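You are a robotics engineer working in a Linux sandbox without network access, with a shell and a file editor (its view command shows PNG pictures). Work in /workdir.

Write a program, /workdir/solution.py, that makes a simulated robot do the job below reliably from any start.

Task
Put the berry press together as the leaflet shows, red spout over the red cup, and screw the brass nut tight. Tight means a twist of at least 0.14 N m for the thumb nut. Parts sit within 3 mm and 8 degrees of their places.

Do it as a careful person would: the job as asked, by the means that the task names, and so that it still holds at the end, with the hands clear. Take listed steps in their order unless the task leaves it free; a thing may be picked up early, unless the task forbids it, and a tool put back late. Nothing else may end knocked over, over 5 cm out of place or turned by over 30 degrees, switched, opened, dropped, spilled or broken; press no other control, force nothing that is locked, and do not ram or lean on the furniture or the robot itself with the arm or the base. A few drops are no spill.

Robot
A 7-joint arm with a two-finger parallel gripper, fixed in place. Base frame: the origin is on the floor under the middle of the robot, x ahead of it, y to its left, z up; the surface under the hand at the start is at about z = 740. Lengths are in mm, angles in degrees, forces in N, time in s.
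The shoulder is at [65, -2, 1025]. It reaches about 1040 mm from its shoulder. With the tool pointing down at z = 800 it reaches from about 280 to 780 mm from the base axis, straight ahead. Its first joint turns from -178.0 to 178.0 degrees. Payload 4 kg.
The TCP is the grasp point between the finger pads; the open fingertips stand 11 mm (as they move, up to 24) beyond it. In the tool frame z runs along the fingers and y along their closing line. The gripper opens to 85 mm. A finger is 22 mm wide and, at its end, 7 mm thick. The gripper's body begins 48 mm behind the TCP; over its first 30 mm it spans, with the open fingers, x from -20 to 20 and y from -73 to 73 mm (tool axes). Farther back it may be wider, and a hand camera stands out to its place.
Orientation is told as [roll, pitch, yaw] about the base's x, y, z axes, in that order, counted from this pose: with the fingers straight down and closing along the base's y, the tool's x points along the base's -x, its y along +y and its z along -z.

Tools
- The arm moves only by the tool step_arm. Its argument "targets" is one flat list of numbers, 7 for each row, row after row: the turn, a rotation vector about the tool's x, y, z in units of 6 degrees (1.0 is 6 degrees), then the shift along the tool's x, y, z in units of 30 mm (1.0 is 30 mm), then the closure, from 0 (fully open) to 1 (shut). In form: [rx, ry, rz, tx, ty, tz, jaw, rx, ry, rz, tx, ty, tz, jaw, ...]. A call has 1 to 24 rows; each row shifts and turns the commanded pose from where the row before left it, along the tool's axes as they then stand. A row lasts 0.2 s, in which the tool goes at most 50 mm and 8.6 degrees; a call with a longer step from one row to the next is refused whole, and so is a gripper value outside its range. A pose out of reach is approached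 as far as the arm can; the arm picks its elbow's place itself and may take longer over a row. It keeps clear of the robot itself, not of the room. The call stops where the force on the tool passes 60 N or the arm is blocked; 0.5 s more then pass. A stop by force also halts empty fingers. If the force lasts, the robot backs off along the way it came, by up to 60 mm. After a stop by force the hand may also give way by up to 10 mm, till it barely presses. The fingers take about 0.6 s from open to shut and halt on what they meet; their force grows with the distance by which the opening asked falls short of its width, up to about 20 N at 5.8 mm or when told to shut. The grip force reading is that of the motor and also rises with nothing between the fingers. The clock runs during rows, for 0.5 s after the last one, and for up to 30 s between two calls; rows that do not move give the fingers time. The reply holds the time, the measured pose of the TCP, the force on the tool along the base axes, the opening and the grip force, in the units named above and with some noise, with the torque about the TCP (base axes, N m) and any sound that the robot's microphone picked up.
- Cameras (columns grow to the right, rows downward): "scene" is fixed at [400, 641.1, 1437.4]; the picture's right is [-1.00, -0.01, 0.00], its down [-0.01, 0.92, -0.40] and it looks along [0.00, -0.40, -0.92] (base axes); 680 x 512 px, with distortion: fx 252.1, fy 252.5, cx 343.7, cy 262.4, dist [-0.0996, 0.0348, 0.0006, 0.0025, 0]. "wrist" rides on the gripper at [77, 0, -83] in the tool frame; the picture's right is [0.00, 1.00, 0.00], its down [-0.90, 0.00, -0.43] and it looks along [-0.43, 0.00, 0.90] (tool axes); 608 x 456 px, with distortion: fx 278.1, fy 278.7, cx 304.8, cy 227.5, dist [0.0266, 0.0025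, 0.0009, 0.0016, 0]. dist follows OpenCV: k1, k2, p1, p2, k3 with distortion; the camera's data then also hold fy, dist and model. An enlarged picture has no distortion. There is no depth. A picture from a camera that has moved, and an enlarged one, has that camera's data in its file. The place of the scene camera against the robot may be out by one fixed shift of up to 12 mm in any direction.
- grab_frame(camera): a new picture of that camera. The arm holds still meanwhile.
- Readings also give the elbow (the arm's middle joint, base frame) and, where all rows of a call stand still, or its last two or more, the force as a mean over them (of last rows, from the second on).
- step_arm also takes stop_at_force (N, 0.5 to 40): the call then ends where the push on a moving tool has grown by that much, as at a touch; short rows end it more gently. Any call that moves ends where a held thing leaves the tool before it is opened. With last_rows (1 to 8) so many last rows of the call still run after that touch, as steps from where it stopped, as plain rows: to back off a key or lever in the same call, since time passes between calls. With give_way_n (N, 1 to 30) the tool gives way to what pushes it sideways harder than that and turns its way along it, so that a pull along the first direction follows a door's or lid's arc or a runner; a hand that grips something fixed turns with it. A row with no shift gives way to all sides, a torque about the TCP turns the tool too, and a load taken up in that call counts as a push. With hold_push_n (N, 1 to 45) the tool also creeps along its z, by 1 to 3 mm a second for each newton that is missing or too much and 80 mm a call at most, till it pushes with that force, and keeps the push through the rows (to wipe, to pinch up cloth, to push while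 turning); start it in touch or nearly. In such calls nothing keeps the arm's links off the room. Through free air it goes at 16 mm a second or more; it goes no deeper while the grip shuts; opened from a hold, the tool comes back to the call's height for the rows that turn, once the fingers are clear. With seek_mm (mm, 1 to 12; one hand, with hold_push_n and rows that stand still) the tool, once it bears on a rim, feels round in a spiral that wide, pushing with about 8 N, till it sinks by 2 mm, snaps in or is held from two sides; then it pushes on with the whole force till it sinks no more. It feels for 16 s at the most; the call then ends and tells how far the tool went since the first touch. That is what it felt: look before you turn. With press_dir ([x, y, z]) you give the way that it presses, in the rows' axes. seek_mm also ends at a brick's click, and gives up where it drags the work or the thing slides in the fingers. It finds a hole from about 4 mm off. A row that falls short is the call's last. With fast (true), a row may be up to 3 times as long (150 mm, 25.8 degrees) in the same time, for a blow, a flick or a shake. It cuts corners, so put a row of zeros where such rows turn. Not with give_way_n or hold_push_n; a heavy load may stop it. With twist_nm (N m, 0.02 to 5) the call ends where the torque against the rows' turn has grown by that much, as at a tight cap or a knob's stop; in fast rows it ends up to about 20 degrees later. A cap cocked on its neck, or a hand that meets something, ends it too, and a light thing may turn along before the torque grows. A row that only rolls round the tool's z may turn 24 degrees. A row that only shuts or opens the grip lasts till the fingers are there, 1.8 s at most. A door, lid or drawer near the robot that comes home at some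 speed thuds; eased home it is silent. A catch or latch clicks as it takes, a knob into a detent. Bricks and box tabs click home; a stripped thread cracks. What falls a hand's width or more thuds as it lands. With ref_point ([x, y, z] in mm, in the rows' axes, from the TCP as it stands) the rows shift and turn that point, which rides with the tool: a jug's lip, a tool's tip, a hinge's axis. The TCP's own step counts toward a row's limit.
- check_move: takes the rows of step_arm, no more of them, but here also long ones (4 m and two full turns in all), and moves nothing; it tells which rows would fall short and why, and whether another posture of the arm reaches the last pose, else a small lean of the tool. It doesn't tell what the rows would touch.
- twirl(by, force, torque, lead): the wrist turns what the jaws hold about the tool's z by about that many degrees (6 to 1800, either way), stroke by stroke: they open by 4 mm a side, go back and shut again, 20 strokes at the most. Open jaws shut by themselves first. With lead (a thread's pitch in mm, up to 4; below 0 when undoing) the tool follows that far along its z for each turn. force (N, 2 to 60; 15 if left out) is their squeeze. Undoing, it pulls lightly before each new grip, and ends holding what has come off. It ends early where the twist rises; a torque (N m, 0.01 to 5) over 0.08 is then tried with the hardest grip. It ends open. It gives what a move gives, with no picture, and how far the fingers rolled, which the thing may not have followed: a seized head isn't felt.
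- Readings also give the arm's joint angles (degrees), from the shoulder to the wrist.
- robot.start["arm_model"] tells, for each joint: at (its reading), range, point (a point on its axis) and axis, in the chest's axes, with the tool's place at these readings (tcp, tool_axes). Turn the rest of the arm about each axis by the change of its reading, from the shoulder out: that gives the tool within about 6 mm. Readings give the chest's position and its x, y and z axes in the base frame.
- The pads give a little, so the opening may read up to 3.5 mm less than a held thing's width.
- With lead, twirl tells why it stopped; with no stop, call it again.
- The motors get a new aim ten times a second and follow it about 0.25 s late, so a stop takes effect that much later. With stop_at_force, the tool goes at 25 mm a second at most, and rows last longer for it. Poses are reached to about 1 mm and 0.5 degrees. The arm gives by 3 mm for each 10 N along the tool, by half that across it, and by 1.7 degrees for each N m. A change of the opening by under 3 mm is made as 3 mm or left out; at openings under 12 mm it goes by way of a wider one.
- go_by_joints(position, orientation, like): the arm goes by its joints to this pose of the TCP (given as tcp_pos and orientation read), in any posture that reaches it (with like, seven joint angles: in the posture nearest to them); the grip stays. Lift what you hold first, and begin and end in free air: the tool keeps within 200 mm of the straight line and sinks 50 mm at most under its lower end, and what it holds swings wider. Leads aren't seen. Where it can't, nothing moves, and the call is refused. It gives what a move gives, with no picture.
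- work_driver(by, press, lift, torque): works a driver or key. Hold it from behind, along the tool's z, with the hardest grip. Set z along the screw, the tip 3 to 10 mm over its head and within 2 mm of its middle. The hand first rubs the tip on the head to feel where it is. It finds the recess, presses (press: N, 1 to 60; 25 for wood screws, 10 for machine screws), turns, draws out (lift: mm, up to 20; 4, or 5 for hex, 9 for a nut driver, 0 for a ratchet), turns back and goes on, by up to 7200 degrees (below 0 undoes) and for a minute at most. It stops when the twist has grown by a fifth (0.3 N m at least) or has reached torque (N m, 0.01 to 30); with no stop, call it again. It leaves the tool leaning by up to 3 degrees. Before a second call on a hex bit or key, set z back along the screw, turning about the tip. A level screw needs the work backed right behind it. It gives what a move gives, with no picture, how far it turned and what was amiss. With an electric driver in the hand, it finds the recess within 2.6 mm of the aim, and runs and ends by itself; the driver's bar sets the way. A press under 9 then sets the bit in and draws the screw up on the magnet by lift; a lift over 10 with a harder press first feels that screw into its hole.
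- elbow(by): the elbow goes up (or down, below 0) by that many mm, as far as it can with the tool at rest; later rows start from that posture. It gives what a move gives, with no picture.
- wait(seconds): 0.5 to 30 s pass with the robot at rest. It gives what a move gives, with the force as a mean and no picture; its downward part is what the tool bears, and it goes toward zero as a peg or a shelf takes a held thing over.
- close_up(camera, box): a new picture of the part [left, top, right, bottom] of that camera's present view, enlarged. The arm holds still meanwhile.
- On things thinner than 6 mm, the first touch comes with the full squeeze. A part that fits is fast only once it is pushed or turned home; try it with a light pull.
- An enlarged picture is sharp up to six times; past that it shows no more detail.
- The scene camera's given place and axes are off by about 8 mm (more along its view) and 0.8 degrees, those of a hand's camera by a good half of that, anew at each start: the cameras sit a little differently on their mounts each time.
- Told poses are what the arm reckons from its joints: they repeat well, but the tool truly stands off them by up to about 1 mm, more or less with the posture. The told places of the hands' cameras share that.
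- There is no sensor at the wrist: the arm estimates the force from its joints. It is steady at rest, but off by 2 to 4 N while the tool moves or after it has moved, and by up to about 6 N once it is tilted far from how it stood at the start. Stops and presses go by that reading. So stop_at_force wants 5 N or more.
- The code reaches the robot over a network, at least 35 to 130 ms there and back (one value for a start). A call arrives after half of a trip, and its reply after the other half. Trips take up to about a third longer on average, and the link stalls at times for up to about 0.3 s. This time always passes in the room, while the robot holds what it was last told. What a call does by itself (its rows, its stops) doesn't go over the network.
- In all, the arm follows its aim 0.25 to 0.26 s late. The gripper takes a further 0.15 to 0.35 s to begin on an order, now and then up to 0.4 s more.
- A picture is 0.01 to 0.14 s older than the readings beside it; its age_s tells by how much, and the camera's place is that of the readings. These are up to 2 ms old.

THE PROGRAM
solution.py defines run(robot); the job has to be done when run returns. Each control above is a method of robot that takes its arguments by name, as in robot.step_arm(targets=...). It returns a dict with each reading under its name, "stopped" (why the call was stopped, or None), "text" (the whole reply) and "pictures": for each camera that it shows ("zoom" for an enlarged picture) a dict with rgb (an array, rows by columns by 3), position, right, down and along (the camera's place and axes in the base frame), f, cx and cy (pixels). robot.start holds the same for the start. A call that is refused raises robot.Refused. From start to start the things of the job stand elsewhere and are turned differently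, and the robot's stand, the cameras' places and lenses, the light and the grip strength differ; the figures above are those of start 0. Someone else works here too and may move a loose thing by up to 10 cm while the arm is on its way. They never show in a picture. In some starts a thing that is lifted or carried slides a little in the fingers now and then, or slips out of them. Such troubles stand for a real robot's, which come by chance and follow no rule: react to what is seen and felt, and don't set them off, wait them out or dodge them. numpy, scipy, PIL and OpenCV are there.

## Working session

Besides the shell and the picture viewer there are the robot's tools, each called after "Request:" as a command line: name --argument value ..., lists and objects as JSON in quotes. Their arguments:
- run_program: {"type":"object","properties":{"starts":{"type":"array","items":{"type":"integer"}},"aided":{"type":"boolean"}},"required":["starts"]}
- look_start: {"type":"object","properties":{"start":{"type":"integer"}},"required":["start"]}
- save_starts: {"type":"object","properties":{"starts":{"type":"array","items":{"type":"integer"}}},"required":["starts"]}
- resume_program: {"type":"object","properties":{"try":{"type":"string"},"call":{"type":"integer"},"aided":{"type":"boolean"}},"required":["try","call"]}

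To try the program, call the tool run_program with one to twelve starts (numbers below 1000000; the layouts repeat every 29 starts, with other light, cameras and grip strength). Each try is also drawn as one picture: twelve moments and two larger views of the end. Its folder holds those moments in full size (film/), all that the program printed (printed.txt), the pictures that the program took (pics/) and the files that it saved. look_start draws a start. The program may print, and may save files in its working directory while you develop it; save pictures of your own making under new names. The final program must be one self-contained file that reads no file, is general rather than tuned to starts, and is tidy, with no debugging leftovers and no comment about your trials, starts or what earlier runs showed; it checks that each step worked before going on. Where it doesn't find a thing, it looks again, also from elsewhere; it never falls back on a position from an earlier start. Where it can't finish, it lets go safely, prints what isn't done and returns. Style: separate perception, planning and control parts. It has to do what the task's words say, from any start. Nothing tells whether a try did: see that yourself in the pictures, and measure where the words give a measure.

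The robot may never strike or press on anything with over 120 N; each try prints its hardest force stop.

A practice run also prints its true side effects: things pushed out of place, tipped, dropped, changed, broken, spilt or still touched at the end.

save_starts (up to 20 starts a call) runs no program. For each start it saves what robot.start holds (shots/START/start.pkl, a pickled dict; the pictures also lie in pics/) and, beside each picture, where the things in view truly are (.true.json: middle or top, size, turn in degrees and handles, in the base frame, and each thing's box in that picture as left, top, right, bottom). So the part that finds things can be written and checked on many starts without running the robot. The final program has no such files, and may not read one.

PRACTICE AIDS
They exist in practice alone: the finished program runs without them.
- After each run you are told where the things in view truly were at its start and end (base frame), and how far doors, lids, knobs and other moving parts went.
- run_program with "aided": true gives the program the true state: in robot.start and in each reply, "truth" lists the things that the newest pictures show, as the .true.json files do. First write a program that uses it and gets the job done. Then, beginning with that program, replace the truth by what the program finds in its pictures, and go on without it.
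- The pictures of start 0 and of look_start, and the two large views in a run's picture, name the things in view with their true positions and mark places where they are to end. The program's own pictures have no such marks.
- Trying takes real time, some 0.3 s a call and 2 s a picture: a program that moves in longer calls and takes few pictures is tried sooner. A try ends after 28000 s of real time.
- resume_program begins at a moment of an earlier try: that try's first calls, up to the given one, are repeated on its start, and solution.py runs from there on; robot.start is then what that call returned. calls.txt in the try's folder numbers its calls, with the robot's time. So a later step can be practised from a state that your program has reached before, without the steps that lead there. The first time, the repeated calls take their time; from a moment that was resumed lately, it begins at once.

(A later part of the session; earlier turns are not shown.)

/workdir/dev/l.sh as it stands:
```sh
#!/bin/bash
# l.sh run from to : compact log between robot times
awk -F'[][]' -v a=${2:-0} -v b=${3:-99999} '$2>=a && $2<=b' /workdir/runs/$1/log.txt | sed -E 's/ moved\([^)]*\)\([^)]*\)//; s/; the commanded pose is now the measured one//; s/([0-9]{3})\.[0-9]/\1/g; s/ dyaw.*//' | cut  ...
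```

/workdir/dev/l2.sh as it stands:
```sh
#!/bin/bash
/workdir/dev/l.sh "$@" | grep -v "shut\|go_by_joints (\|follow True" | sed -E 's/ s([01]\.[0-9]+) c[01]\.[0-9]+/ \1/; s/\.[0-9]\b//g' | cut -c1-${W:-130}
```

```bash
cd /workdir; W=200 dev/l.sh 024_start14 | grep -v "pick_up\|detect\|shut" | sed -n '/GAVE UP the juice/,$p' | grep -i "follow\|foot\|SAB\|PLAN\|MISH\|REF" | head -14;  dev/l2.sh 024_start7 | grep -B1 -A7 "SABOTAGE bowl" | cut -c1-120; grep -h REFUSED runs/024_*/log.txt | sed 's/.*nothing moved//'
```

```text
[1160] PLAN bowl c2.7 -59/40>45/40 d0 S0 play9 seat(362 502 828)
[1197] SABOTAGE bowl tilt tilt 79 (156 709 868)
[1198] MISHAP sabotage
[1270]   REFUSED go_by_joints it found no way there; nothing moved (73 30 -1 60 -0 92 4) (82 16 -43 104 61 63 -99)
[1277]   REFUSED go_by_joints it found no way there; nothing moved (72 21 -58 103 67 69 -103) (82 10 -23 96 27 61 -44)
[1302] PLAN bowl c2.2 2/40>16/40 d0 S0 play9 seat(362 502 828)
[1372] PLAN sieve c6.1 16/41>-46/40 d4 S0 play9 seat(362 502 844)
[1396] SABOTAGE sieve tilt tilt 89 (1 535 874)
[1397] MISHAP sabotage
[1403]   follow True  off(-0.9 -2.6 -1.1) 0.3deg at (141 557 838) F (0.1 0.0 -0.2) w 20.0 (31 83 -33 78 -53 73 59)  []
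[1405]   follow True  off(0.7 1.8 0.5) 0.2deg at (142 559 1075) F (1.1 0.5 -0.2) w 20.0 (28 58 -40 84 -59 75 41)  []
[645] o47 watch bowl 1.03 at(259 747 794) tilt 1 err(-1 -0 2) ttilt 2
[648] SABOTAGE bowl tilt tilt 72 (235 765 862)
[649] MISHAP sabotage
[674] o48 inspect bowl 0.11 at(234 751 820) tilt 80 err(61 -24 52) ttilt 0
[724] detect bowl 3 ['0.87(200 758)', '0.67(200 759)', '0.39(192 782)']
[745] o49 inspect bowl 0.88 at(200 758 742) tilt 0 err(0 -0 2) ttilt 0
[745] PLAN bowl c4 44/40>-84/40 d0 S0 play9 seat(435 512 825)
[756] o50 pick_up bowl 1.03 at(200 760 742) tilt 0 err(0 1 2) ttilt 0
[758] o51 pick_up bowl 0.09 at(199 763 742) tilt 0 err(-54 64 2) ttilt 0
 (70 27 -5 115 -83 -25 37) (80 30 0 94 5 74 12)
 (52 37 1 50 -0 94 30) (82 11 -14 93 19 76 21)
 (84 4 -17 102 2 44 -2) (82 4 -30 102 4 44 -3)
 (82 21 -8 79 5 98 1) (82 23 -70 106 66 84 -117)
 (82 54 -57 27 46 108 75) (82 16 -70 112 62 76 -114)
 (83 4 -15 103 2 44 -2) (82 5 -30 102 4 44 -3)
 (88 27 -42 91 48 104 -52) (82 13 -21 91 22 84 -23)
 (67 52 1 19 -1 109 30) (82 8 -32 111 55 63 -103)
 (73 30 -1 60 -0 92 4) (82 16 -43 104 61 63 -99)
 (72 21 -58 103 67 69 -103) (82 10 -23 96 27 61 -44)
```

```bash
cd /workdir; ls; ls src dev; wc -l src/*; cat dev/build.sh; cat dev/sub.py
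```

```text
dev
pics
runs
shots
solution.py
src
start0
view
dev:
a.py
ba.py
build.sh
c1.py
c2.py
c3.py
c4.py
c5.py
c6.py
cols.pkl
dimfit.py
e1.py
e2.py
e3.py
e4.py
e5.py
e6.py
e7.py
e8.py
f1.py
f2.py
f3.py
f4.py
f5.py
f6.py
f7.py
grid.py
l.sh
l2.sh
lib0.py
lib1.py
m.py
m1.py
mount0.pkl
mounts.pkl
p1.py
p2.py
p3.py
p4.py
sab.py
sabuild.sh
sub.py
sv.py
trace.py
world0.pkl
world1.pkl
world11.pkl
world12.pkl
world2.pkl
world3.pkl
world4.pkl
world5.pkl
world6.pkl
world7.pkl
world8.pkl
world9.pkl

src:
00_head.py
10_mesh.py
15_shapes.py
17_parts.py
20_view.py
25_fit.py
30_calibrate.py
32_detect.py
40_reach.py
42_plan.py
44_seats.py
60_arm.py
70_scout.py
80_job.py
  106 src/00_head.py
   80 src/10_mesh.py
   94 src/15_shapes.py
   34 src/17_parts.py
  173 src/20_view.py
  100 src/25_fit.py
   35 src/30_calibrate.py
  172 src/32_detect.py
  103 src/40_reach.py
  276 src/42_plan.py
  117 src/44_seats.py
  145 src/60_arm.py
  122 src/70_scout.py
  226 src/80_job.py
 1783 total
#!/bin/bash
cd /workdir; cat src/*.py > solution.py; [ "$1" = final ] || cat dev/trace.py >> solution.py; python -c "exec(open('solution.py').read())" 
rm -f log.txt
def sub(f,a,b):
    import glob
    f=glob.glob('/workdir/src/'+f+'*')[0] if '/' not in f else '/workdir/'+f
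    s=open(f).read(); assert s.count(a)==1,(f,s.count(a),a); open(f,'w').write(s.replace(a,b))
def cut(f,a,b,new):
    """replace from a up to (not including) b"""
    import glob
    f=glob.glob('/workdir/src/'+f+'*')[0]; s=open(f).read(); i=s.index(a); j=s.index(b,i) if b else len(s); open(f,'w').write(s[:i]+new+s[j:])
```

```bash
cd /workdir; cat src/00* src/10* src/15* src/17*
```

```text
"""Assembles the berry press in the leaflet's order and tightens its thumb nut.

The file has five parts: geometry (frames and the shapes of the parts), perception (finding and
measuring the parts in pictures), planning (reach, clearance, choice of grips), control (moving
the arm and the gripper) and the job itself. Lengths are in mm, angles in degrees.
"""
import itertools
from contextlib import suppress
from dataclasses import dataclass, replace
from functools import cache, cached_property

import cv2
import numpy as np
from scipy import ndimage
from scipy.optimize import least_squares
from scipy.spatial import ConvexHull, cKDTree
from scipy.spatial.transform import Rotation

# ======================================================================================
# Geometry
# ======================================================================================

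X, Y, Z = np.eye(3)
TOOL_DOWN = np.diag([-1.0, 1.0, -1.0])
OVERTURN = np.diag([-1.0, 1.0, -1.0, 1.0])


def unit(v):
    return v / np.maximum(np.linalg.norm(v, axis=-1, keepdims=True), 1e-9)


def wrap(angle, period=360.0):
    return (angle + period / 2) % period - period / 2


def frame(position=(0, 0, 0), axes=None):
    pose = np.eye(4)
    pose[:3, 3] = position
    if axes is not None:
        pose[:3, :3] = axes
    return pose


def shift(x=0.0, y=0.0, z=0.0):
    return frame((x, y, z))


def turn(axis, angle):
    return frame(axes=Rotation.from_rotvec(np.asarray(axis, float) * angle, degrees=True).as_matrix())


def twist(vector):
    """The pose for three shifts followed by a rotation vector."""
    return frame(vector[:3], Rotation.from_rotvec(vector[3:], degrees=True).as_matrix())


def untwist(pose):
    return np.r_[pose[:3, 3], Rotation.from_matrix(pose[:3, :3]).as_rotvec(degrees=True)]


def inverse(pose):
    return frame(-pose[:3, :3].T @ pose[:3, 3], pose[:3, :3].T)


def apply(pose, points):
    return np.asarray(points, float) @ pose[:3, :3].T + pose[:3, 3]


def bearing(vector):
    return float(np.degrees(np.arctan2(vector[1], vector[0])))


def heading(angle):
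    return np.array([np.cos(np.radians(angle)), np.sin(np.radians(angle)), 0.0])


def angle_between(a, b):
    return float(np.degrees(np.arccos(np.clip(unit(a) @ unit(b), -1, 1))))


def tilt(pose):
    return angle_between(pose[:3, 2], Z)


def aligned(pose, direction, pivot=(0, 0, 0)):
    """The pose turned the least about its own point `pivot` so that its z is `direction`."""
    axis = unit(np.cross(pose[:3, 2], direction))
    centre = frame(apply(pose, pivot))
    return centre @ turn(axis, angle_between(pose[:3, 2], direction)) @ inverse(centre) @ pose


def between(a, b, share):
    rotation = untwist(inverse(a) @ b)[3:]
    return frame(a[:3, 3] + share * (b[:3, 3] - a[:3, 3]), (a @ turn(rotation, share))[:3, :3])


def separation(a, b):
    """Distance and angle between two poses."""
    step = untwist(inverse(a) @ b)
    return float(np.linalg.norm(step[:3])), float(np.linalg.norm(step[3:]))



def tool_pose(reading):
    spin = Rotation.from_euler("xyz", reading["orientation"], degrees=True)
    return frame(reading["tcp_pos"], spin.as_matrix() @ TOOL_DOWN)

class Mesh:
    """Quadrilaterals with a colour each, and the edges between them that a picture may show."""

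    FIELDS = ("faces", "normals", "colours", "edges", "sides", "creased")

    def __init__(self, *arrays):
        self.faces, self.normals, self.colours, self.edges, self.sides, self.creased = arrays

    def __add__(self, other):
        return Mesh(*(np.concatenate([getattr(self, f), getattr(other, f)]) for f in self.FIELDS))

    def at(self, pose):
        spin = pose[:3, :3].T
        return Mesh(apply(pose, self.faces), self.normals @ spin, self.colours,
                    apply(pose, self.edges), self.sides @ spin, self.creased)

    def blank(self):
        """The same surface, hiding what is behind it but with no edges to look for."""
        return Mesh(self.faces, self.normals, self.colours, self.edges[:0], self.sides[:0], self.creased[:0])

    def scatter(self, spacing):
        """Points spread evenly over the surface, with the index of the face of each."""
        a, b, c, d = self.faces.transpose(1, 0, 2)
        area = np.linalg.norm(np.cross(c - a, d - b), axis=1) / 2
        rng = np.random.default_rng(0)
        index = rng.choice(len(area), int(6 * area.sum() / spacing ** 2) + 50, p=area / area.sum())
        u, v = rng.random((2, len(index), 1))
        points = (a[index] * (1 - u) + b[index] * u) * (1 - v) + (d[index] * (1 - u) + c[index] * u) * v
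        keep = np.unique(np.floor(points / spacing), axis=0, return_index=True)[1]
        return points[keep], index[keep]


def loft(loops, colours):
    """The surface through closed loops that run anticlockwise and rise along its outside."""
    loops = np.asarray(loops, float)
    following = np.roll(loops, -1, axis=1)
    faces = np.stack([loops[:-1], following[:-1], following[1:], loops[1:]], axis=2)
    normals = unit(np.cross(faces[:, :, 2] - faces[:, :, 0], faces[:, :, 3] - faces[:, :, 1]))
    paint = np.broadcast_to(np.reshape(colours, (-1, 1)), faces.shape[:2])
    edges = np.concatenate([faces[1:, :, :2].reshape(-1, 2, 3), faces[:, :, ::3].reshape(-1, 2, 3)])
    sides = np.concatenate([np.stack([normals[:-1], normals[1:]], axis=2).reshape(-1, 2, 3),
                            np.stack([np.roll(normals, 1, axis=1), normals], axis=2).reshape(-1, 2, 3)])
    creased = np.sum(sides[:, 0] * sides[:, 1], axis=1) < np.cos(np.radians(35))
    repainted = (paint[:-1] != paint[1:]).ravel()
    creased[:len(repainted)] |= repainted
    return Mesh(faces.reshape(-1, 4, 3), normals.reshape(-1, 3), paint.ravel(), edges, sides, creased)


def circle(radius, z, count=48):
    return np.array([radius * heading(a) + z * Z for a in np.arange(count) * 360 / count])


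def lathe(profile, colours, count=48):
    return loft([circle(radius, z, count) for radius, z in profile], colours)


def rectangle(x, y, z):
    return np.array([[x, y, z], [-x, y, z], [-x, -y, z], [x, -y, z]], float)


def rounded(x, y, radius, z):
    corners = rectangle(x - radius, y - radius, z)
    return np.array([corner + radius * heading(90 * i + a) for i, corner in enumerate(corners)
                     for a in np.linspace(0, 90, 7)])


def box(low, high, colour):
    x, y, z = (np.array(high, float) - low) / 2
    loops = [rectangle(0, 0, -z), rectangle(x, y, -z), rectangle(x, y, z), rectangle(0, 0, z)]
    return loft(loops, colour).at(frame((np.array(high, float) + low) / 2))


def pipe(path, radius, colour):
    """A round pipe along (x, z) points, shut at its far end."""
    points = np.array([[x, 0, z] for x, z in path], float)
    rings = [apply(aligned(frame(p), way), circle(radius, 0, 16))
             for p, way in zip(points, unit(np.gradient(points, axis=0)))]
    return loft(rings + [np.tile(points[-1], (16, 1))], colour)


GREEN, RED, CREAM, DARK, BRASS, BIRCH, WOOD, STEEL, CLEAR, GAUZE = range(10)
RING_X = 90.0
ROD_TOP = 227.5
CAMERA = np.array([77.0, 0, -83])


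def rod_shape(bottom):
    return lathe([(4, bottom), (4, ROD_TOP - 2.5), (2.9, ROD_TOP), (0, ROD_TOP)], STEEL, 24)


def foot_shape():
    """Origin under the rod, x towards the juice ring, the key on the -y side."""
    plate = loft([rounded(128, 62, 30, 0), rounded(128, 62, 30, 13), rounded(126, 60, 28, 15),
                  rounded(0, 0, 0, 15)], GREEN)
    ring = lathe([(29, 14), (29, 20), (27, 20), (27, 14)], GREEN, 32)
    column = lathe([(46, 14), (46, 15), (31, 29), (29, 39), (31, 64), (40, 79), (40, 92), (38, 94), (0, 94)], GREEN)
    key = loft([rectangle(6.5, 4, 76.5), rectangle(6.5, 4, 87), rectangle(5, 2.5, 90), rectangle(0, 0, 90)], BRASS)
    return plate + ring.at(shift(RING_X)) + ring.at(shift(-RING_X)) + column + rod_shape(93) + key.at(shift(y=-43))


def cup_shape(colour):
    """Its floor lies in shade and shows no edge."""
    wall = lathe([(0, 0), (24.5, 0), (27.7, 58), (26, 58), (22.4, 3)], colour)
    return wall + lathe([(22.4, 3), (0, 3)], colour).blank()


def bowl_shape():
    """The red spout points along x."""
    body = lathe([(4.6, 16), (4.6, 12), (41, 12), (41, 0), (46, 0), (46, 16), (46, 66), (43.6, 66), (42.4, 16), (4.6, 16),
                  (4.6, 12)], [CREAM] * 5 + [CLEAR] * 3 + [CREAM] * 2)
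    return body + pipe([(44, 25), (74, 21), (84, 11)], 6, RED) + pipe([(-44, 30), (-75, 22), (-83, 13)], 9, CREAM)


def sieve_shape():
    return lathe([(4.7, 3), (4.7, 0), (19.5, 0), (20.5, 3), (40, 40), (42, 40), (42, 68), (39.4, 68), (39.4, 40),
                  (18.8, 3), (4.7, 3), (4.7, 0)], [RED] * 3 + [GAUZE] + [RED] * 4 + [GAUZE] + [RED] * 2)


def square_shape():
    """The auger's driving end, in the auger's frame."""
    return loft([rectangle(7, 7, 93), rectangle(7, 7, 106), rectangle(5.8, 5.8, 108), rectangle(0, 0, 108)], STEEL)


def auger_shape():
    """Only what looks the same from all sides has edges."""
    core = lathe([(0, 0), (10.5, 0), (26, 43), (11, 56), (11, 94), (0, 94)], DARK, 40)
    flight = lathe([(11, 4), (15, 6), (28, 36), (25, 39)], DARK, 24).blank()
    return core + flight + square_shape().blank() + lathe([(4.5, 108.1), (4.4, 108.1), (4.4, 108)], STEEL, 24)


def hopper_shape():
    funnel = lathe([(34, 8), (34, 0), (38, 0), (38.6, 5), (57, 30.6), (53.4, 30.6), (34, 8), (34, 0)], CREAM)
    return funnel + lathe([(11.4, 9.5), (11.4, 0), (16, 0), (16, 9.5), (11.4, 9.5), (11.4, 0)], CREAM, 32)


def crank_shape():
    """Origin under the socket, the arm along x."""
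    socket = loft([rectangle(s, s, z) for s, z in ((7.3, 16), (7.3, 0), (12.9, 0), (12.9, 16), (7.3, 16), (7.3, 0))], STEEL)
    knob = lathe([(5, 5), (11.8, 22), (11.8, 39), (10.6, 43), (7, 45), (0, 45)], WOOD, 24)
    return socket + box((12, -8, 0), (93, 8, 5), STEEL) + knob.at(shift(84.7))


def nut_shape():
    return lathe([(4.2, 19), (4.2, 0), (9, 0), (9, 5), (13.5, 5), (14.7, 7.1), (14.7, 16.9), (13.5, 19), (4.2, 19), (4.2, 0)],
                 BRASS, 32)


def board_shape():
    """The drying board with its peg."""
    return box((-55, -30, 0), (55, 30, 12), BIRCH) + lathe([(3, 11), (3, 47), (0, 47)], BIRCH, 12).at(shift(-22))


def fingertip_reach(opening):
    """How far the fingertips stand beyond the TCP; they swing outward as they shut."""
    return float(np.sqrt(57.5 ** 2 - (opening / 2 - 5.5) ** 2)) - 33.0


def hand_shape(opening):
    """The gripper, its camera and the wrist, in the tool frame."""
    tip, y = fingertip_reach(opening), opening / 2
    knuckle = np.array([0, 55 + opening * 0.085, -64 - opening * 0.275])
    finger = box((-11, y, tip - 38), (11, y + 7.5, tip), DARK) + box((-8, y + 7, tip - 45), (8, y + 14, tip - 4), DARK)
    for start, end, width in (((0, y + 8, tip - 42), (0, y + 26, tip - 51), 14), ((0, y + 26, tip - 51), knuckle, 14),
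                              ((0, y + 8, tip - 44), (0, 13, -78), 20)):
        way = np.array(end, float) - start
        link = box((-width, -6, -5), (width, 6, np.linalg.norm(way) + 5), DARK)
        finger += link.at(frame(start) @ turn(X, -np.degrees(np.arctan2(way[1], way[2]))))
    palm = loft([rectangle(30, 42, -90), rectangle(20, 40, -78), rectangle(16, 26, -48), rectangle(0, 0, -48)], DARK)
    wrist = lathe([(47, -360), (47, -150), (39, -125), (39, -80), (0, -80)], DARK, 12)
    fittings = box((-60, -20, -120), (-36, 20, -72), DARK) + box((38, -47, -175), (82, 47, -125), DARK)
    camera = box((-17, -17, -32), (17, 17, -1), DARK).at(frame(CAMERA) @ turn(Y, -25.5))
    return finger + finger.at(turn(Z, 180)) + palm + wrist + fittings, camera



class Part:
    """A kind of thing: its shape, the ways it can rest on the table, and how clearly its edges show."""

    def __init__(self, name, mesh, is_round, lies=(), clarity=1.0):
        self.name, self.mesh, self.is_round, self.clarity = name, mesh, is_round, clarity
        self.points, self.point_faces = mesh.scatter(3.0)
        self.middle = (self.points.min(axis=0) + self.points.max(axis=0)) / 2
        self.radius = np.linalg.norm(self.points - self.middle, axis=1).max()
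        self.rests = []
        for lie in (np.eye(4), *lies):
            lie = lie @ frame(-self.middle)
            lie = shift(z=-apply(lie, self.points)[:, 2].min()) @ lie
            yaws = [0] if is_round and abs(lie[2, 2]) > 0.99 else range(0, 360, 15)
            self.rests += [turn(Z, yaw) @ lie for yaw in yaws]

    def is_turned_alike(self, pose, other):
        return (angle_between(pose[:3, 2], other[:3, 2]) if self.is_round else separation(pose, other)[1]) < 25


FOOT = Part("foot", foot_shape(), False)
BOARD = Part("drying board", board_shape(), False)
PULP_CUP = Part("pulp cup", cup_shape(CREAM), True, [turn(Y, 87), OVERTURN], clarity=0.92)
JUICE_CUP = Part("juice cup", cup_shape(RED), True, [turn(Y, 87), OVERTURN])
BOWL = Part("bowl", bowl_shape(), False, [turn(X, 90), turn(X, -90), OVERTURN], clarity=0.9)
SIEVE = Part("sieve", sieve_shape(), True, [turn(Y, 61), turn(Y, 90), OVERTURN], clarity=0.9)
AUGER = Part("auger", auger_shape(), True, [turn(Y, 67), turn(Y, 109)])
HOPPER = Part("hopper", hopper_shape(), True, [turn(Y, 82), OVERTURN])
CRANK = Part("crank", crank_shape(), False, [turn(X, 90), turn(X, -90), turn(Y, 159)])
NUT = Part("nut", nut_shape(), True, [turn(Y, 90), OVERTURN], clarity=1.1)
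ROD = Part("rod", rod_shape(ROD_TOP - 25), True)
SQUARE = Part("auger's square", square_shape(), False)
CUPS = (PULP_CUP, JUICE_CUP)
```

```bash
cd /workdir; cat src/20* src/25* src/30*
```

```text
# ======================================================================================
# Perception
# ======================================================================================

TINT_OF = np.array([GREEN, RED, CREAM, DARK, BRASS, BIRCH, -1, CREAM, CREAM, -1])


def ramp(value, zero, one):
    return np.clip((value - zero) / (one - zero), 0, 1)


def tint_maps(rgb):
    """How well each pixel matches the colours GREEN to WOOD, from 0 to 1; WOOD is the table top's."""
    r, g, b = np.log(cv2.GaussianBlur(rgb.astype(np.float32), (0, 0), 0.8) + 8).transpose(2, 0, 1)
    warm, yellow = r - g, g - b
    woody = (np.abs(warm - 0.3) < 0.12) & (np.abs(yellow - 0.38) < 0.2)
    wood = [np.median(v[woody]) if woody.mean() > 0.1 else usual for v, usual in ((warm, 0.26), (yellow, 0.32), (g, 4.5))]
    share = (warm * wood[0] + yellow * wood[1]) / (wood[0] ** 2 + wood[1] ** 2)
    stray = np.hypot(warm - share * wood[0], yellow - share * wood[1])
    light = g - wood[2]
    grey = ramp(share, 0.65, 0.45) * ramp(share, -0.6, -0.4) * ramp(stray, 0.2, 0.13)
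    return np.dstack([ramp(warm, -0.08, -0.18) * ramp(yellow, 0.6, 0.45) * ramp(yellow, -0.1, 0),
                      ramp(warm - 0.6 * yellow, 0.22, 0.38),
                      grey * ramp(light, -0.35, 0.15),
                      grey * ramp(light, 0.25, -0.1),
                      ramp(yellow - warm, 0.2, 0.36) * ramp(warm, -0.1, 0.05),
                      ramp(share, 0.35, 0.55) * ramp(stray, 0.2, 0.14) * ramp(light, 0.2, 0.45),
                      ramp(share, 0.4, 0.6) * ramp(share, 2.1, 1.8) * ramp(stray, 0.15, 0.1)]).astype(np.float32)


class View:
    """A picture with its camera; a hand camera's told pose is corrected by the shared `mount`.

    `screens` are meshes that may hide what is looked for, the robot's own hand first."""

    def __init__(self, picture, mount, screens=()):
        self.rgb = np.asarray(picture["rgb"])
        self.size = np.array(self.rgb.shape[1::-1])
        self.focal = np.array([picture["f"], picture.get("fy", picture["f"])], float)
        self.centre = np.array([picture["cx"], picture["cy"]], float)
        self.distortion = np.array(picture.get("dist", np.zeros(5)), float)
        axes = np.array([picture[key] for key in ("right", "down", "along")], float).T
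        self.told = frame(picture["position"], Rotation.from_matrix(axes).as_matrix())
        self.mount, self.screens, self.edge_fields = mount, list(screens), {}
        self.smooth = np.sqrt(cv2.GaussianBlur(self.rgb.astype(np.float32), (0, 0), 0.8) + 8) * 16

    @property
    def pose(self):
        return self.told @ self.mount

    @cached_property
    def tints(self):
        return tint_maps(self.rgb)

    @cached_property
    def unscreened(self):
        """1 where the picture isn't covered by the robot's own hand."""
        return 1 - self.silhouette(self.screens[:1], 5)

    def edge_field(self, blur):
        """Edge strength times (cos, sin) of twice the edge's direction, spread over about `blur` pixels."""
        level = round(2 * np.log2(max(blur, 0.7)))
        if level not in self.edge_fields:
            dx, dy = (cv2.Sobel(self.smooth, cv2.CV_32F, *order, scale=0.125) for order in ((1, 0), (0, 1)))
            xx, xy, yy = (dx * dx).sum(axis=2), (dx * dy).sum(axis=2), (dy * dy).sum(axis=2)
            field = np.dstack([xx - yy, 2 * xy]) / (xx + yy + 30)[..., None]
            self.edge_fields[level] = cv2.GaussianBlur(field, (0, 0), 2 ** (level / 2))
        return self.edge_fields[level]

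    def silhouette(self, meshes, margin):
        """1 where the meshes lie in the picture, grown by `margin` pixels."""
        mask = np.zeros(self.rgb.shape[:2], np.uint8)
        for mesh in meshes:
            ahead = apply(inverse(self.pose), mesh.faces)[..., 2].min(axis=1) > 10
            for corners in self.project(mesh.faces[ahead]):
                cv2.fillConvexPoly(mask, corners.round().astype(np.int32), 1)
        return cv2.dilate(mask, np.ones((2 * margin + 1,) * 2, np.uint8)).astype(np.float32)

    def project(self, points, pose=None):
        local = apply(inverse(self.pose if pose is None else pose), points)
        x, y = np.moveaxis(np.clip(local[..., :2] / np.maximum(local[..., 2:], 1.0), -2, 2), -1, 0)
        k1, k2, p1, p2, _ = self.distortion
        r2 = x * x + y * y
        gain = 1 + k1 * r2 + k2 * r2 * r2
        bent = [x * gain + 2 * p1 * x * y + p2 * (r2 + 2 * x * x), y * gain + 2 * p2 * x * y + p1 * (r2 + 2 * y * y)]
        return np.stack(bent, axis=-1) * self.focal + self.centre

    def rays(self, pixels):
        """The directions of these pixels in the camera's own frame."""
        matrix = np.array([[self.focal[0], 0, self.centre[0]], [0, self.focal[1], self.centre[1]], [0, 0, 1]])
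        flat = cv2.undistortPoints(np.asarray(pixels, float).reshape(-1, 1, 2), matrix, self.distortion)[:, 0]
        return unit(np.c_[flat, np.ones(len(flat))])

    def on_level(self, pixels, z):
        """Where the rays through these pixels reach the height z."""
        rays = self.rays(pixels) @ self.pose[:3, :3].T
        return self.pose[:3, 3] + rays * ((z - self.pose[2, 3]) / np.minimum(rays[:, 2:], -1e-3))

    def contains(self, pixels, margin=2):
        return np.all((pixels >= margin) & (pixels < self.size - 1 - margin), axis=-1)

    def scale(self, point):
        """Pixels per mm at a point."""
        return self.focal[0] / max((point - self.pose[:3, 3]) @ self.pose[:3, 2], 1.0)

    def sample(self, image, pixels, border=cv2.BORDER_REPLICATE):
        grid = pixels.astype(np.float32).reshape(len(pixels), -1, 2)
        values = cv2.remap(image, grid, None, cv2.INTER_LINEAR, borderMode=border)
        return values.reshape(pixels.shape[:-1] + image.shape[2:])


def hidden(points, eye, meshes):
    """Which points lie behind an opaque face of the meshes, seen from the eye."""
    rays = (points - eye).astype(np.float32)
    result = np.zeros(len(points), bool)
    for mesh in meshes:
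        corners = mesh.faces - eye
        depth = np.sum(corners[:, 0] * mesh.normals, axis=1)
        front = (depth < 0) & (mesh.colours != CLEAR)
        corners, depth = corners[front], depth[front].astype(np.float32)
        walls = np.cross(corners, np.roll(corners, -1, axis=1)).astype(np.float32)
        behind = rays @ mesh.normals[front].T.astype(np.float32) < depth - 0.3
        for k in range(4):
            behind &= rays @ walls[:, k].T <= 0
        result |= behind.any(axis=1)
    return result


def visible_edges(mesh, pose, view, count=500):
    """Points on the creases and outlines that the view shows, and their directions (own frame)."""
    eye = view.pose[:3, 3]
    own_eye = apply(inverse(pose), eye)
    facing = np.einsum("ijk,ik->ij", mesh.sides, own_eye - mesh.edges.mean(axis=1)) > 0
    edges = mesh.edges[(facing[:, 0] != facing[:, 1]) | (mesh.creased & facing.any(axis=1))]
    way = edges[:, 1] - edges[:, 0]
    ends = view.project(apply(pose, edges))
    lengths = np.linalg.norm(ends[:, 1] - ends[:, 0], axis=1) * view.contains(ends, -view.size[0] / 3).any(axis=1)
    marks = np.r_[0, np.cumsum(lengths)]
    spots = np.linspace(0, marks[-1], min(count, int(marks[-1] / 2)) + 2)[1:-1]
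    index = np.searchsorted(marks, spots) - 1
    points = edges[index, 0] + way[index] * ((spots - marks[index]) / lengths[index])[:, None]
    world = apply(pose, points)
    keep = view.contains(view.project(world), 4) & ~hidden(points, own_eye, [mesh]) & ~hidden(world, eye, view.screens)
    return points[keep], unit(way[index])[keep]


def edge_normals(view, pose, points, ways):
    pixels = view.project(apply(pose, points))
    along = unit(view.project(apply(pose, points + 0.2 * ways)) - pixels)
    return pixels, along[:, ::-1] * (1, -1)


def edge_profile(view, pixels, normals, reach):
    """The strength of the edges that cross each normal, from -reach to reach pixels."""
    steps = np.arange(-reach - 1, reach + 2)[None, :, None]
    along = normals[:, None, ::-1] * (1, -1)
    line = pixels[:, None] + steps * normals[:, None]
    colours = sum(view.sample(view.smooth, line + k * along) for k in (-3, -1.5, 0, 1.5, 3)) / 5
    return np.linalg.norm(colours[:, 2:] - colours[:, :-2], axis=2) / 2


def edge_candidates(view, pixels, normals, reach, count=4):
    """Offsets along each normal of its strongest edges, and their weights from 0 to 1."""
    strength = edge_profile(view, pixels, normals, int(reach) + 2)
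    left, middle, right = strength[:, :-2], strength[:, 1:-1], strength[:, 2:]
    peaks = np.where((middle > left) & (middle >= right) & (middle > 1.5), middle, 0)
    offsets = np.arange(middle.shape[1]) - middle.shape[1] // 2 \
        + 0.5 * (left - right) / np.minimum(left - 2 * middle + right, -1e-6)
    best = np.argsort(-peaks, axis=1)[:, :count]
    peaks = np.take_along_axis(peaks, best, axis=1)
    return np.take_along_axis(offsets, best, axis=1), peaks / (peaks + 6)


@dataclass
class Fit:
    pose: np.ndarray
    score: float
    colour: float = 1.0

    @property
    def quality(self):
        return self.score * self.colour ** 0.25


def edge_merits(mesh, pose, views, anchor):
    """A function that rates steps (shifts and turns in the frame `anchor`) by the edges they land on."""
    tracks = []
    for view in views:
        points, ways = visible_edges(mesh, pose, view, 260)
        if len(points):
            normals = edge_normals(view, pose, points, ways)[1]
            double = np.c_[normals[:, 0] ** 2 - normals[:, 1] ** 2, 2 * normals[:, 0] * normals[:, 1]]
            tracks.append((view, apply(inverse(anchor) @ pose, points), double))

    def merits(steps, blur):
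        spins = Rotation.from_rotvec(steps[:, 3:], degrees=True).as_matrix()
        merit = np.zeros(len(steps))
        for view, points, double in tracks:
            pixels = view.project(apply(anchor, points @ spins.transpose(0, 2, 1) + steps[:, None, :3]))
            response = view.sample(view.edge_field(blur * view.scale(anchor[:3, 3])), pixels)
            merit += np.sum(response * double, axis=(1, 2)) / max(len(points), 100)
        return merit
    return merits


def glance(mesh, pose, views):
    """A quick rating of a pose that may be a few mm out."""
    steps = np.random.default_rng(1).normal(size=(400, 6)) * (2.5, 2.5, 2.5, 0, 0, 0)
    return edge_merits(mesh, pose, views, frame(apply(pose, mesh.faces).mean(axis=(0, 1))))(steps, 1.0).max()


def search_poses(mesh, pose, views, anchor, spread):
    """A few distinct poses that lay the mesh's edges on the pictures' edges.

    The pose is varied in the frame `anchor`, by about `spread` (three shifts, three turns)."""
    rng, merits = np.random.default_rng(1), edge_merits(mesh, pose, views, anchor)
    leaders, width = np.zeros((1, 6)), spread
    for blur in max(spread[:3].max(), 1.5) * np.array([0.45, 0.3, 0.18, 0.1]):
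        steps = np.vstack([leaders, leaders[rng.integers(len(leaders), size=800)] + rng.normal(size=(800, 6)) * width])
        leaders, width = steps[np.argsort(-merits(steps, blur))[:25]], width * 0.45
    distinct = []
    for step in leaders:
        if len(distinct) < 2 and all(np.max(np.abs(step - other) / (spread + 1e-6)) > 0.3 for other in distinct):
            distinct.append(step)
    return [anchor @ twist(step) @ inverse(anchor) @ pose for step in distinct]


def match_edges(view, pose, points, ways, tolerance):
    """For each edge point: pixel, normal, offset in pixels to the likeliest picture edge, and weight."""
    pixels, normals = edge_normals(view, pose, points, ways)
    sigma = max(tolerance * view.scale(pose[:3, 3]), 0.9)
    offsets, weights = edge_candidates(view, pixels, normals, 2.5 * sigma)
    weights = weights * np.exp(-0.5 * (offsets / sigma) ** 2)
    return pixels, normals, offsets[np.arange(len(offsets)), weights.argmax(axis=1)], weights.max(axis=1)


def edge_score(mesh, pose, tracks):
    """The share of the mesh's edges that the pictures show; its outline counts most, as glare can hide the rest."""
    found, worth = [], []
    for view, points, ways in tracks:
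        pixels, normals, _, weights = match_edges(view, pose, points, ways, 0.45)
        body = view.silhouette([mesh.at(pose)], 0)
        found.append(np.minimum(weights / 0.45, 1))
        worth.append(1 - 0.65 * view.sample(body, pixels + 3 * normals) * view.sample(body, pixels - 3 * normals))
    return float(np.average(np.concatenate(found), weights=np.concatenate(worth)))


def refine_pose(mesh, pose, views, anchor, spread):
    """Least-squares fit of the mesh's edges to those of the pictures."""
    nudges = [anchor @ twist(0.01 * row) @ inverse(anchor) for row in np.eye(6)]
    stiffness, tracks = np.diag(0.3 / np.maximum(spread, 1e-4) ** 2), []
    for count, tolerance in enumerate((1.2, 0.9, 0.7, 0.5, 0.4, 0.3, 0.3)):
        if count % 3 == 0:
            tracks = [(view, *visible_edges(mesh, pose, view)) for view in views]
            tracks = [track for track in tracks if len(track[1]) > 20]
        if not tracks:
            return Fit(pose, 0.0)
        matrix, vector = stiffness.copy(), np.zeros(6)
        for view, points, ways in tracks:
            pixels, normals, offsets, weights = match_edges(view, pose, points, ways, tolerance)
            slopes = np.array([np.sum((view.project(apply(nudge @ pose, points)) - pixels) * normals, axis=1) / 0.01
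                               for nudge in nudges])
            matrix += (slopes * weights) @ slopes.T
            vector += (slopes * weights) @ offsets
        pose = anchor @ twist(np.clip(np.linalg.solve(matrix, vector), -spread, spread)) @ inverse(anchor) @ pose
    return Fit(pose, edge_score(mesh, pose, tracks))


def fit_pose(mesh, pose, views, anchor, spread):
    starts = [pose] + search_poses(mesh, pose, views, anchor, spread)
    return max((refine_pose(mesh, start, views, anchor, spread) for start in starts), key=lambda fit: fit.score)



def ray_gaps(mount, first, second, rays, other_rays):
    """By how many pixels' worth pairs of rays miss each other, and whether they meet at a fair range."""
    a, b = first.told @ mount, second.told @ mount
    rays, other_rays, baseline = rays @ a[:3, :3].T, other_rays @ b[:3, :3].T, (b - a)[:3, 3]
    normals = np.cross(rays, other_rays)
    spread = np.linalg.norm(normals, axis=1) + 1e-9
    ranges = np.array([np.sum(np.cross(baseline, r) * normals, axis=1) / spread ** 2 for r in (rays, other_rays)])
    gaps = normals @ baseline / spread / (0.4 + 0.0008 * np.linalg.norm(ranges, axis=0))
    return gaps, (spread > 0.05) & np.all((ranges > 150) & (ranges < 1200), axis=0)


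def calibrate(views):
    """The correction to the hand camera's told pose under which the features of the views agree best."""
    detector, features, pairs = cv2.SIFT_create(1500, contrastThreshold=0.015), [], []
    for view in views:
        spots, looks = detector.detectAndCompute(cv2.cvtColor(view.rgb, cv2.COLOR_RGB2GRAY), None)
        features.append((view, view.rays(np.array([spot.pt for spot in spots]) - 0.25), looks))
    for (first, rays, looks), (second, other_rays, other_looks) in itertools.combinations(features, 2):
        matches = np.array([(best.queryIdx, best.trainIdx) for best, next_best in
                            cv2.BFMatcher().knnMatch(looks, other_looks, k=2)
                            if best.distance < 0.75 * next_best.distance], int).reshape(-1, 2)
        rays, other_rays = rays[matches[:, 0]], other_rays[matches[:, 1]]
        gaps, fair = ray_gaps(np.eye(4), first, second, rays, other_rays)
        fair &= np.abs(gaps) < 25
        pairs.append((first, second, rays[fair], other_rays[fair]))

    def misfit(vector):
        return np.concatenate([ray_gaps(twist(vector), *pair)[0] for pair in pairs] + [vector / (5, 5, 10, 0.6, 0.6, 0.6)])

    vector = np.zeros(6)
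    for tolerance in (5, 2, 1, 0.5):
        vector = least_squares(misfit, vector, loss="cauchy", f_scale=tolerance).x
    return twist(vector)
```

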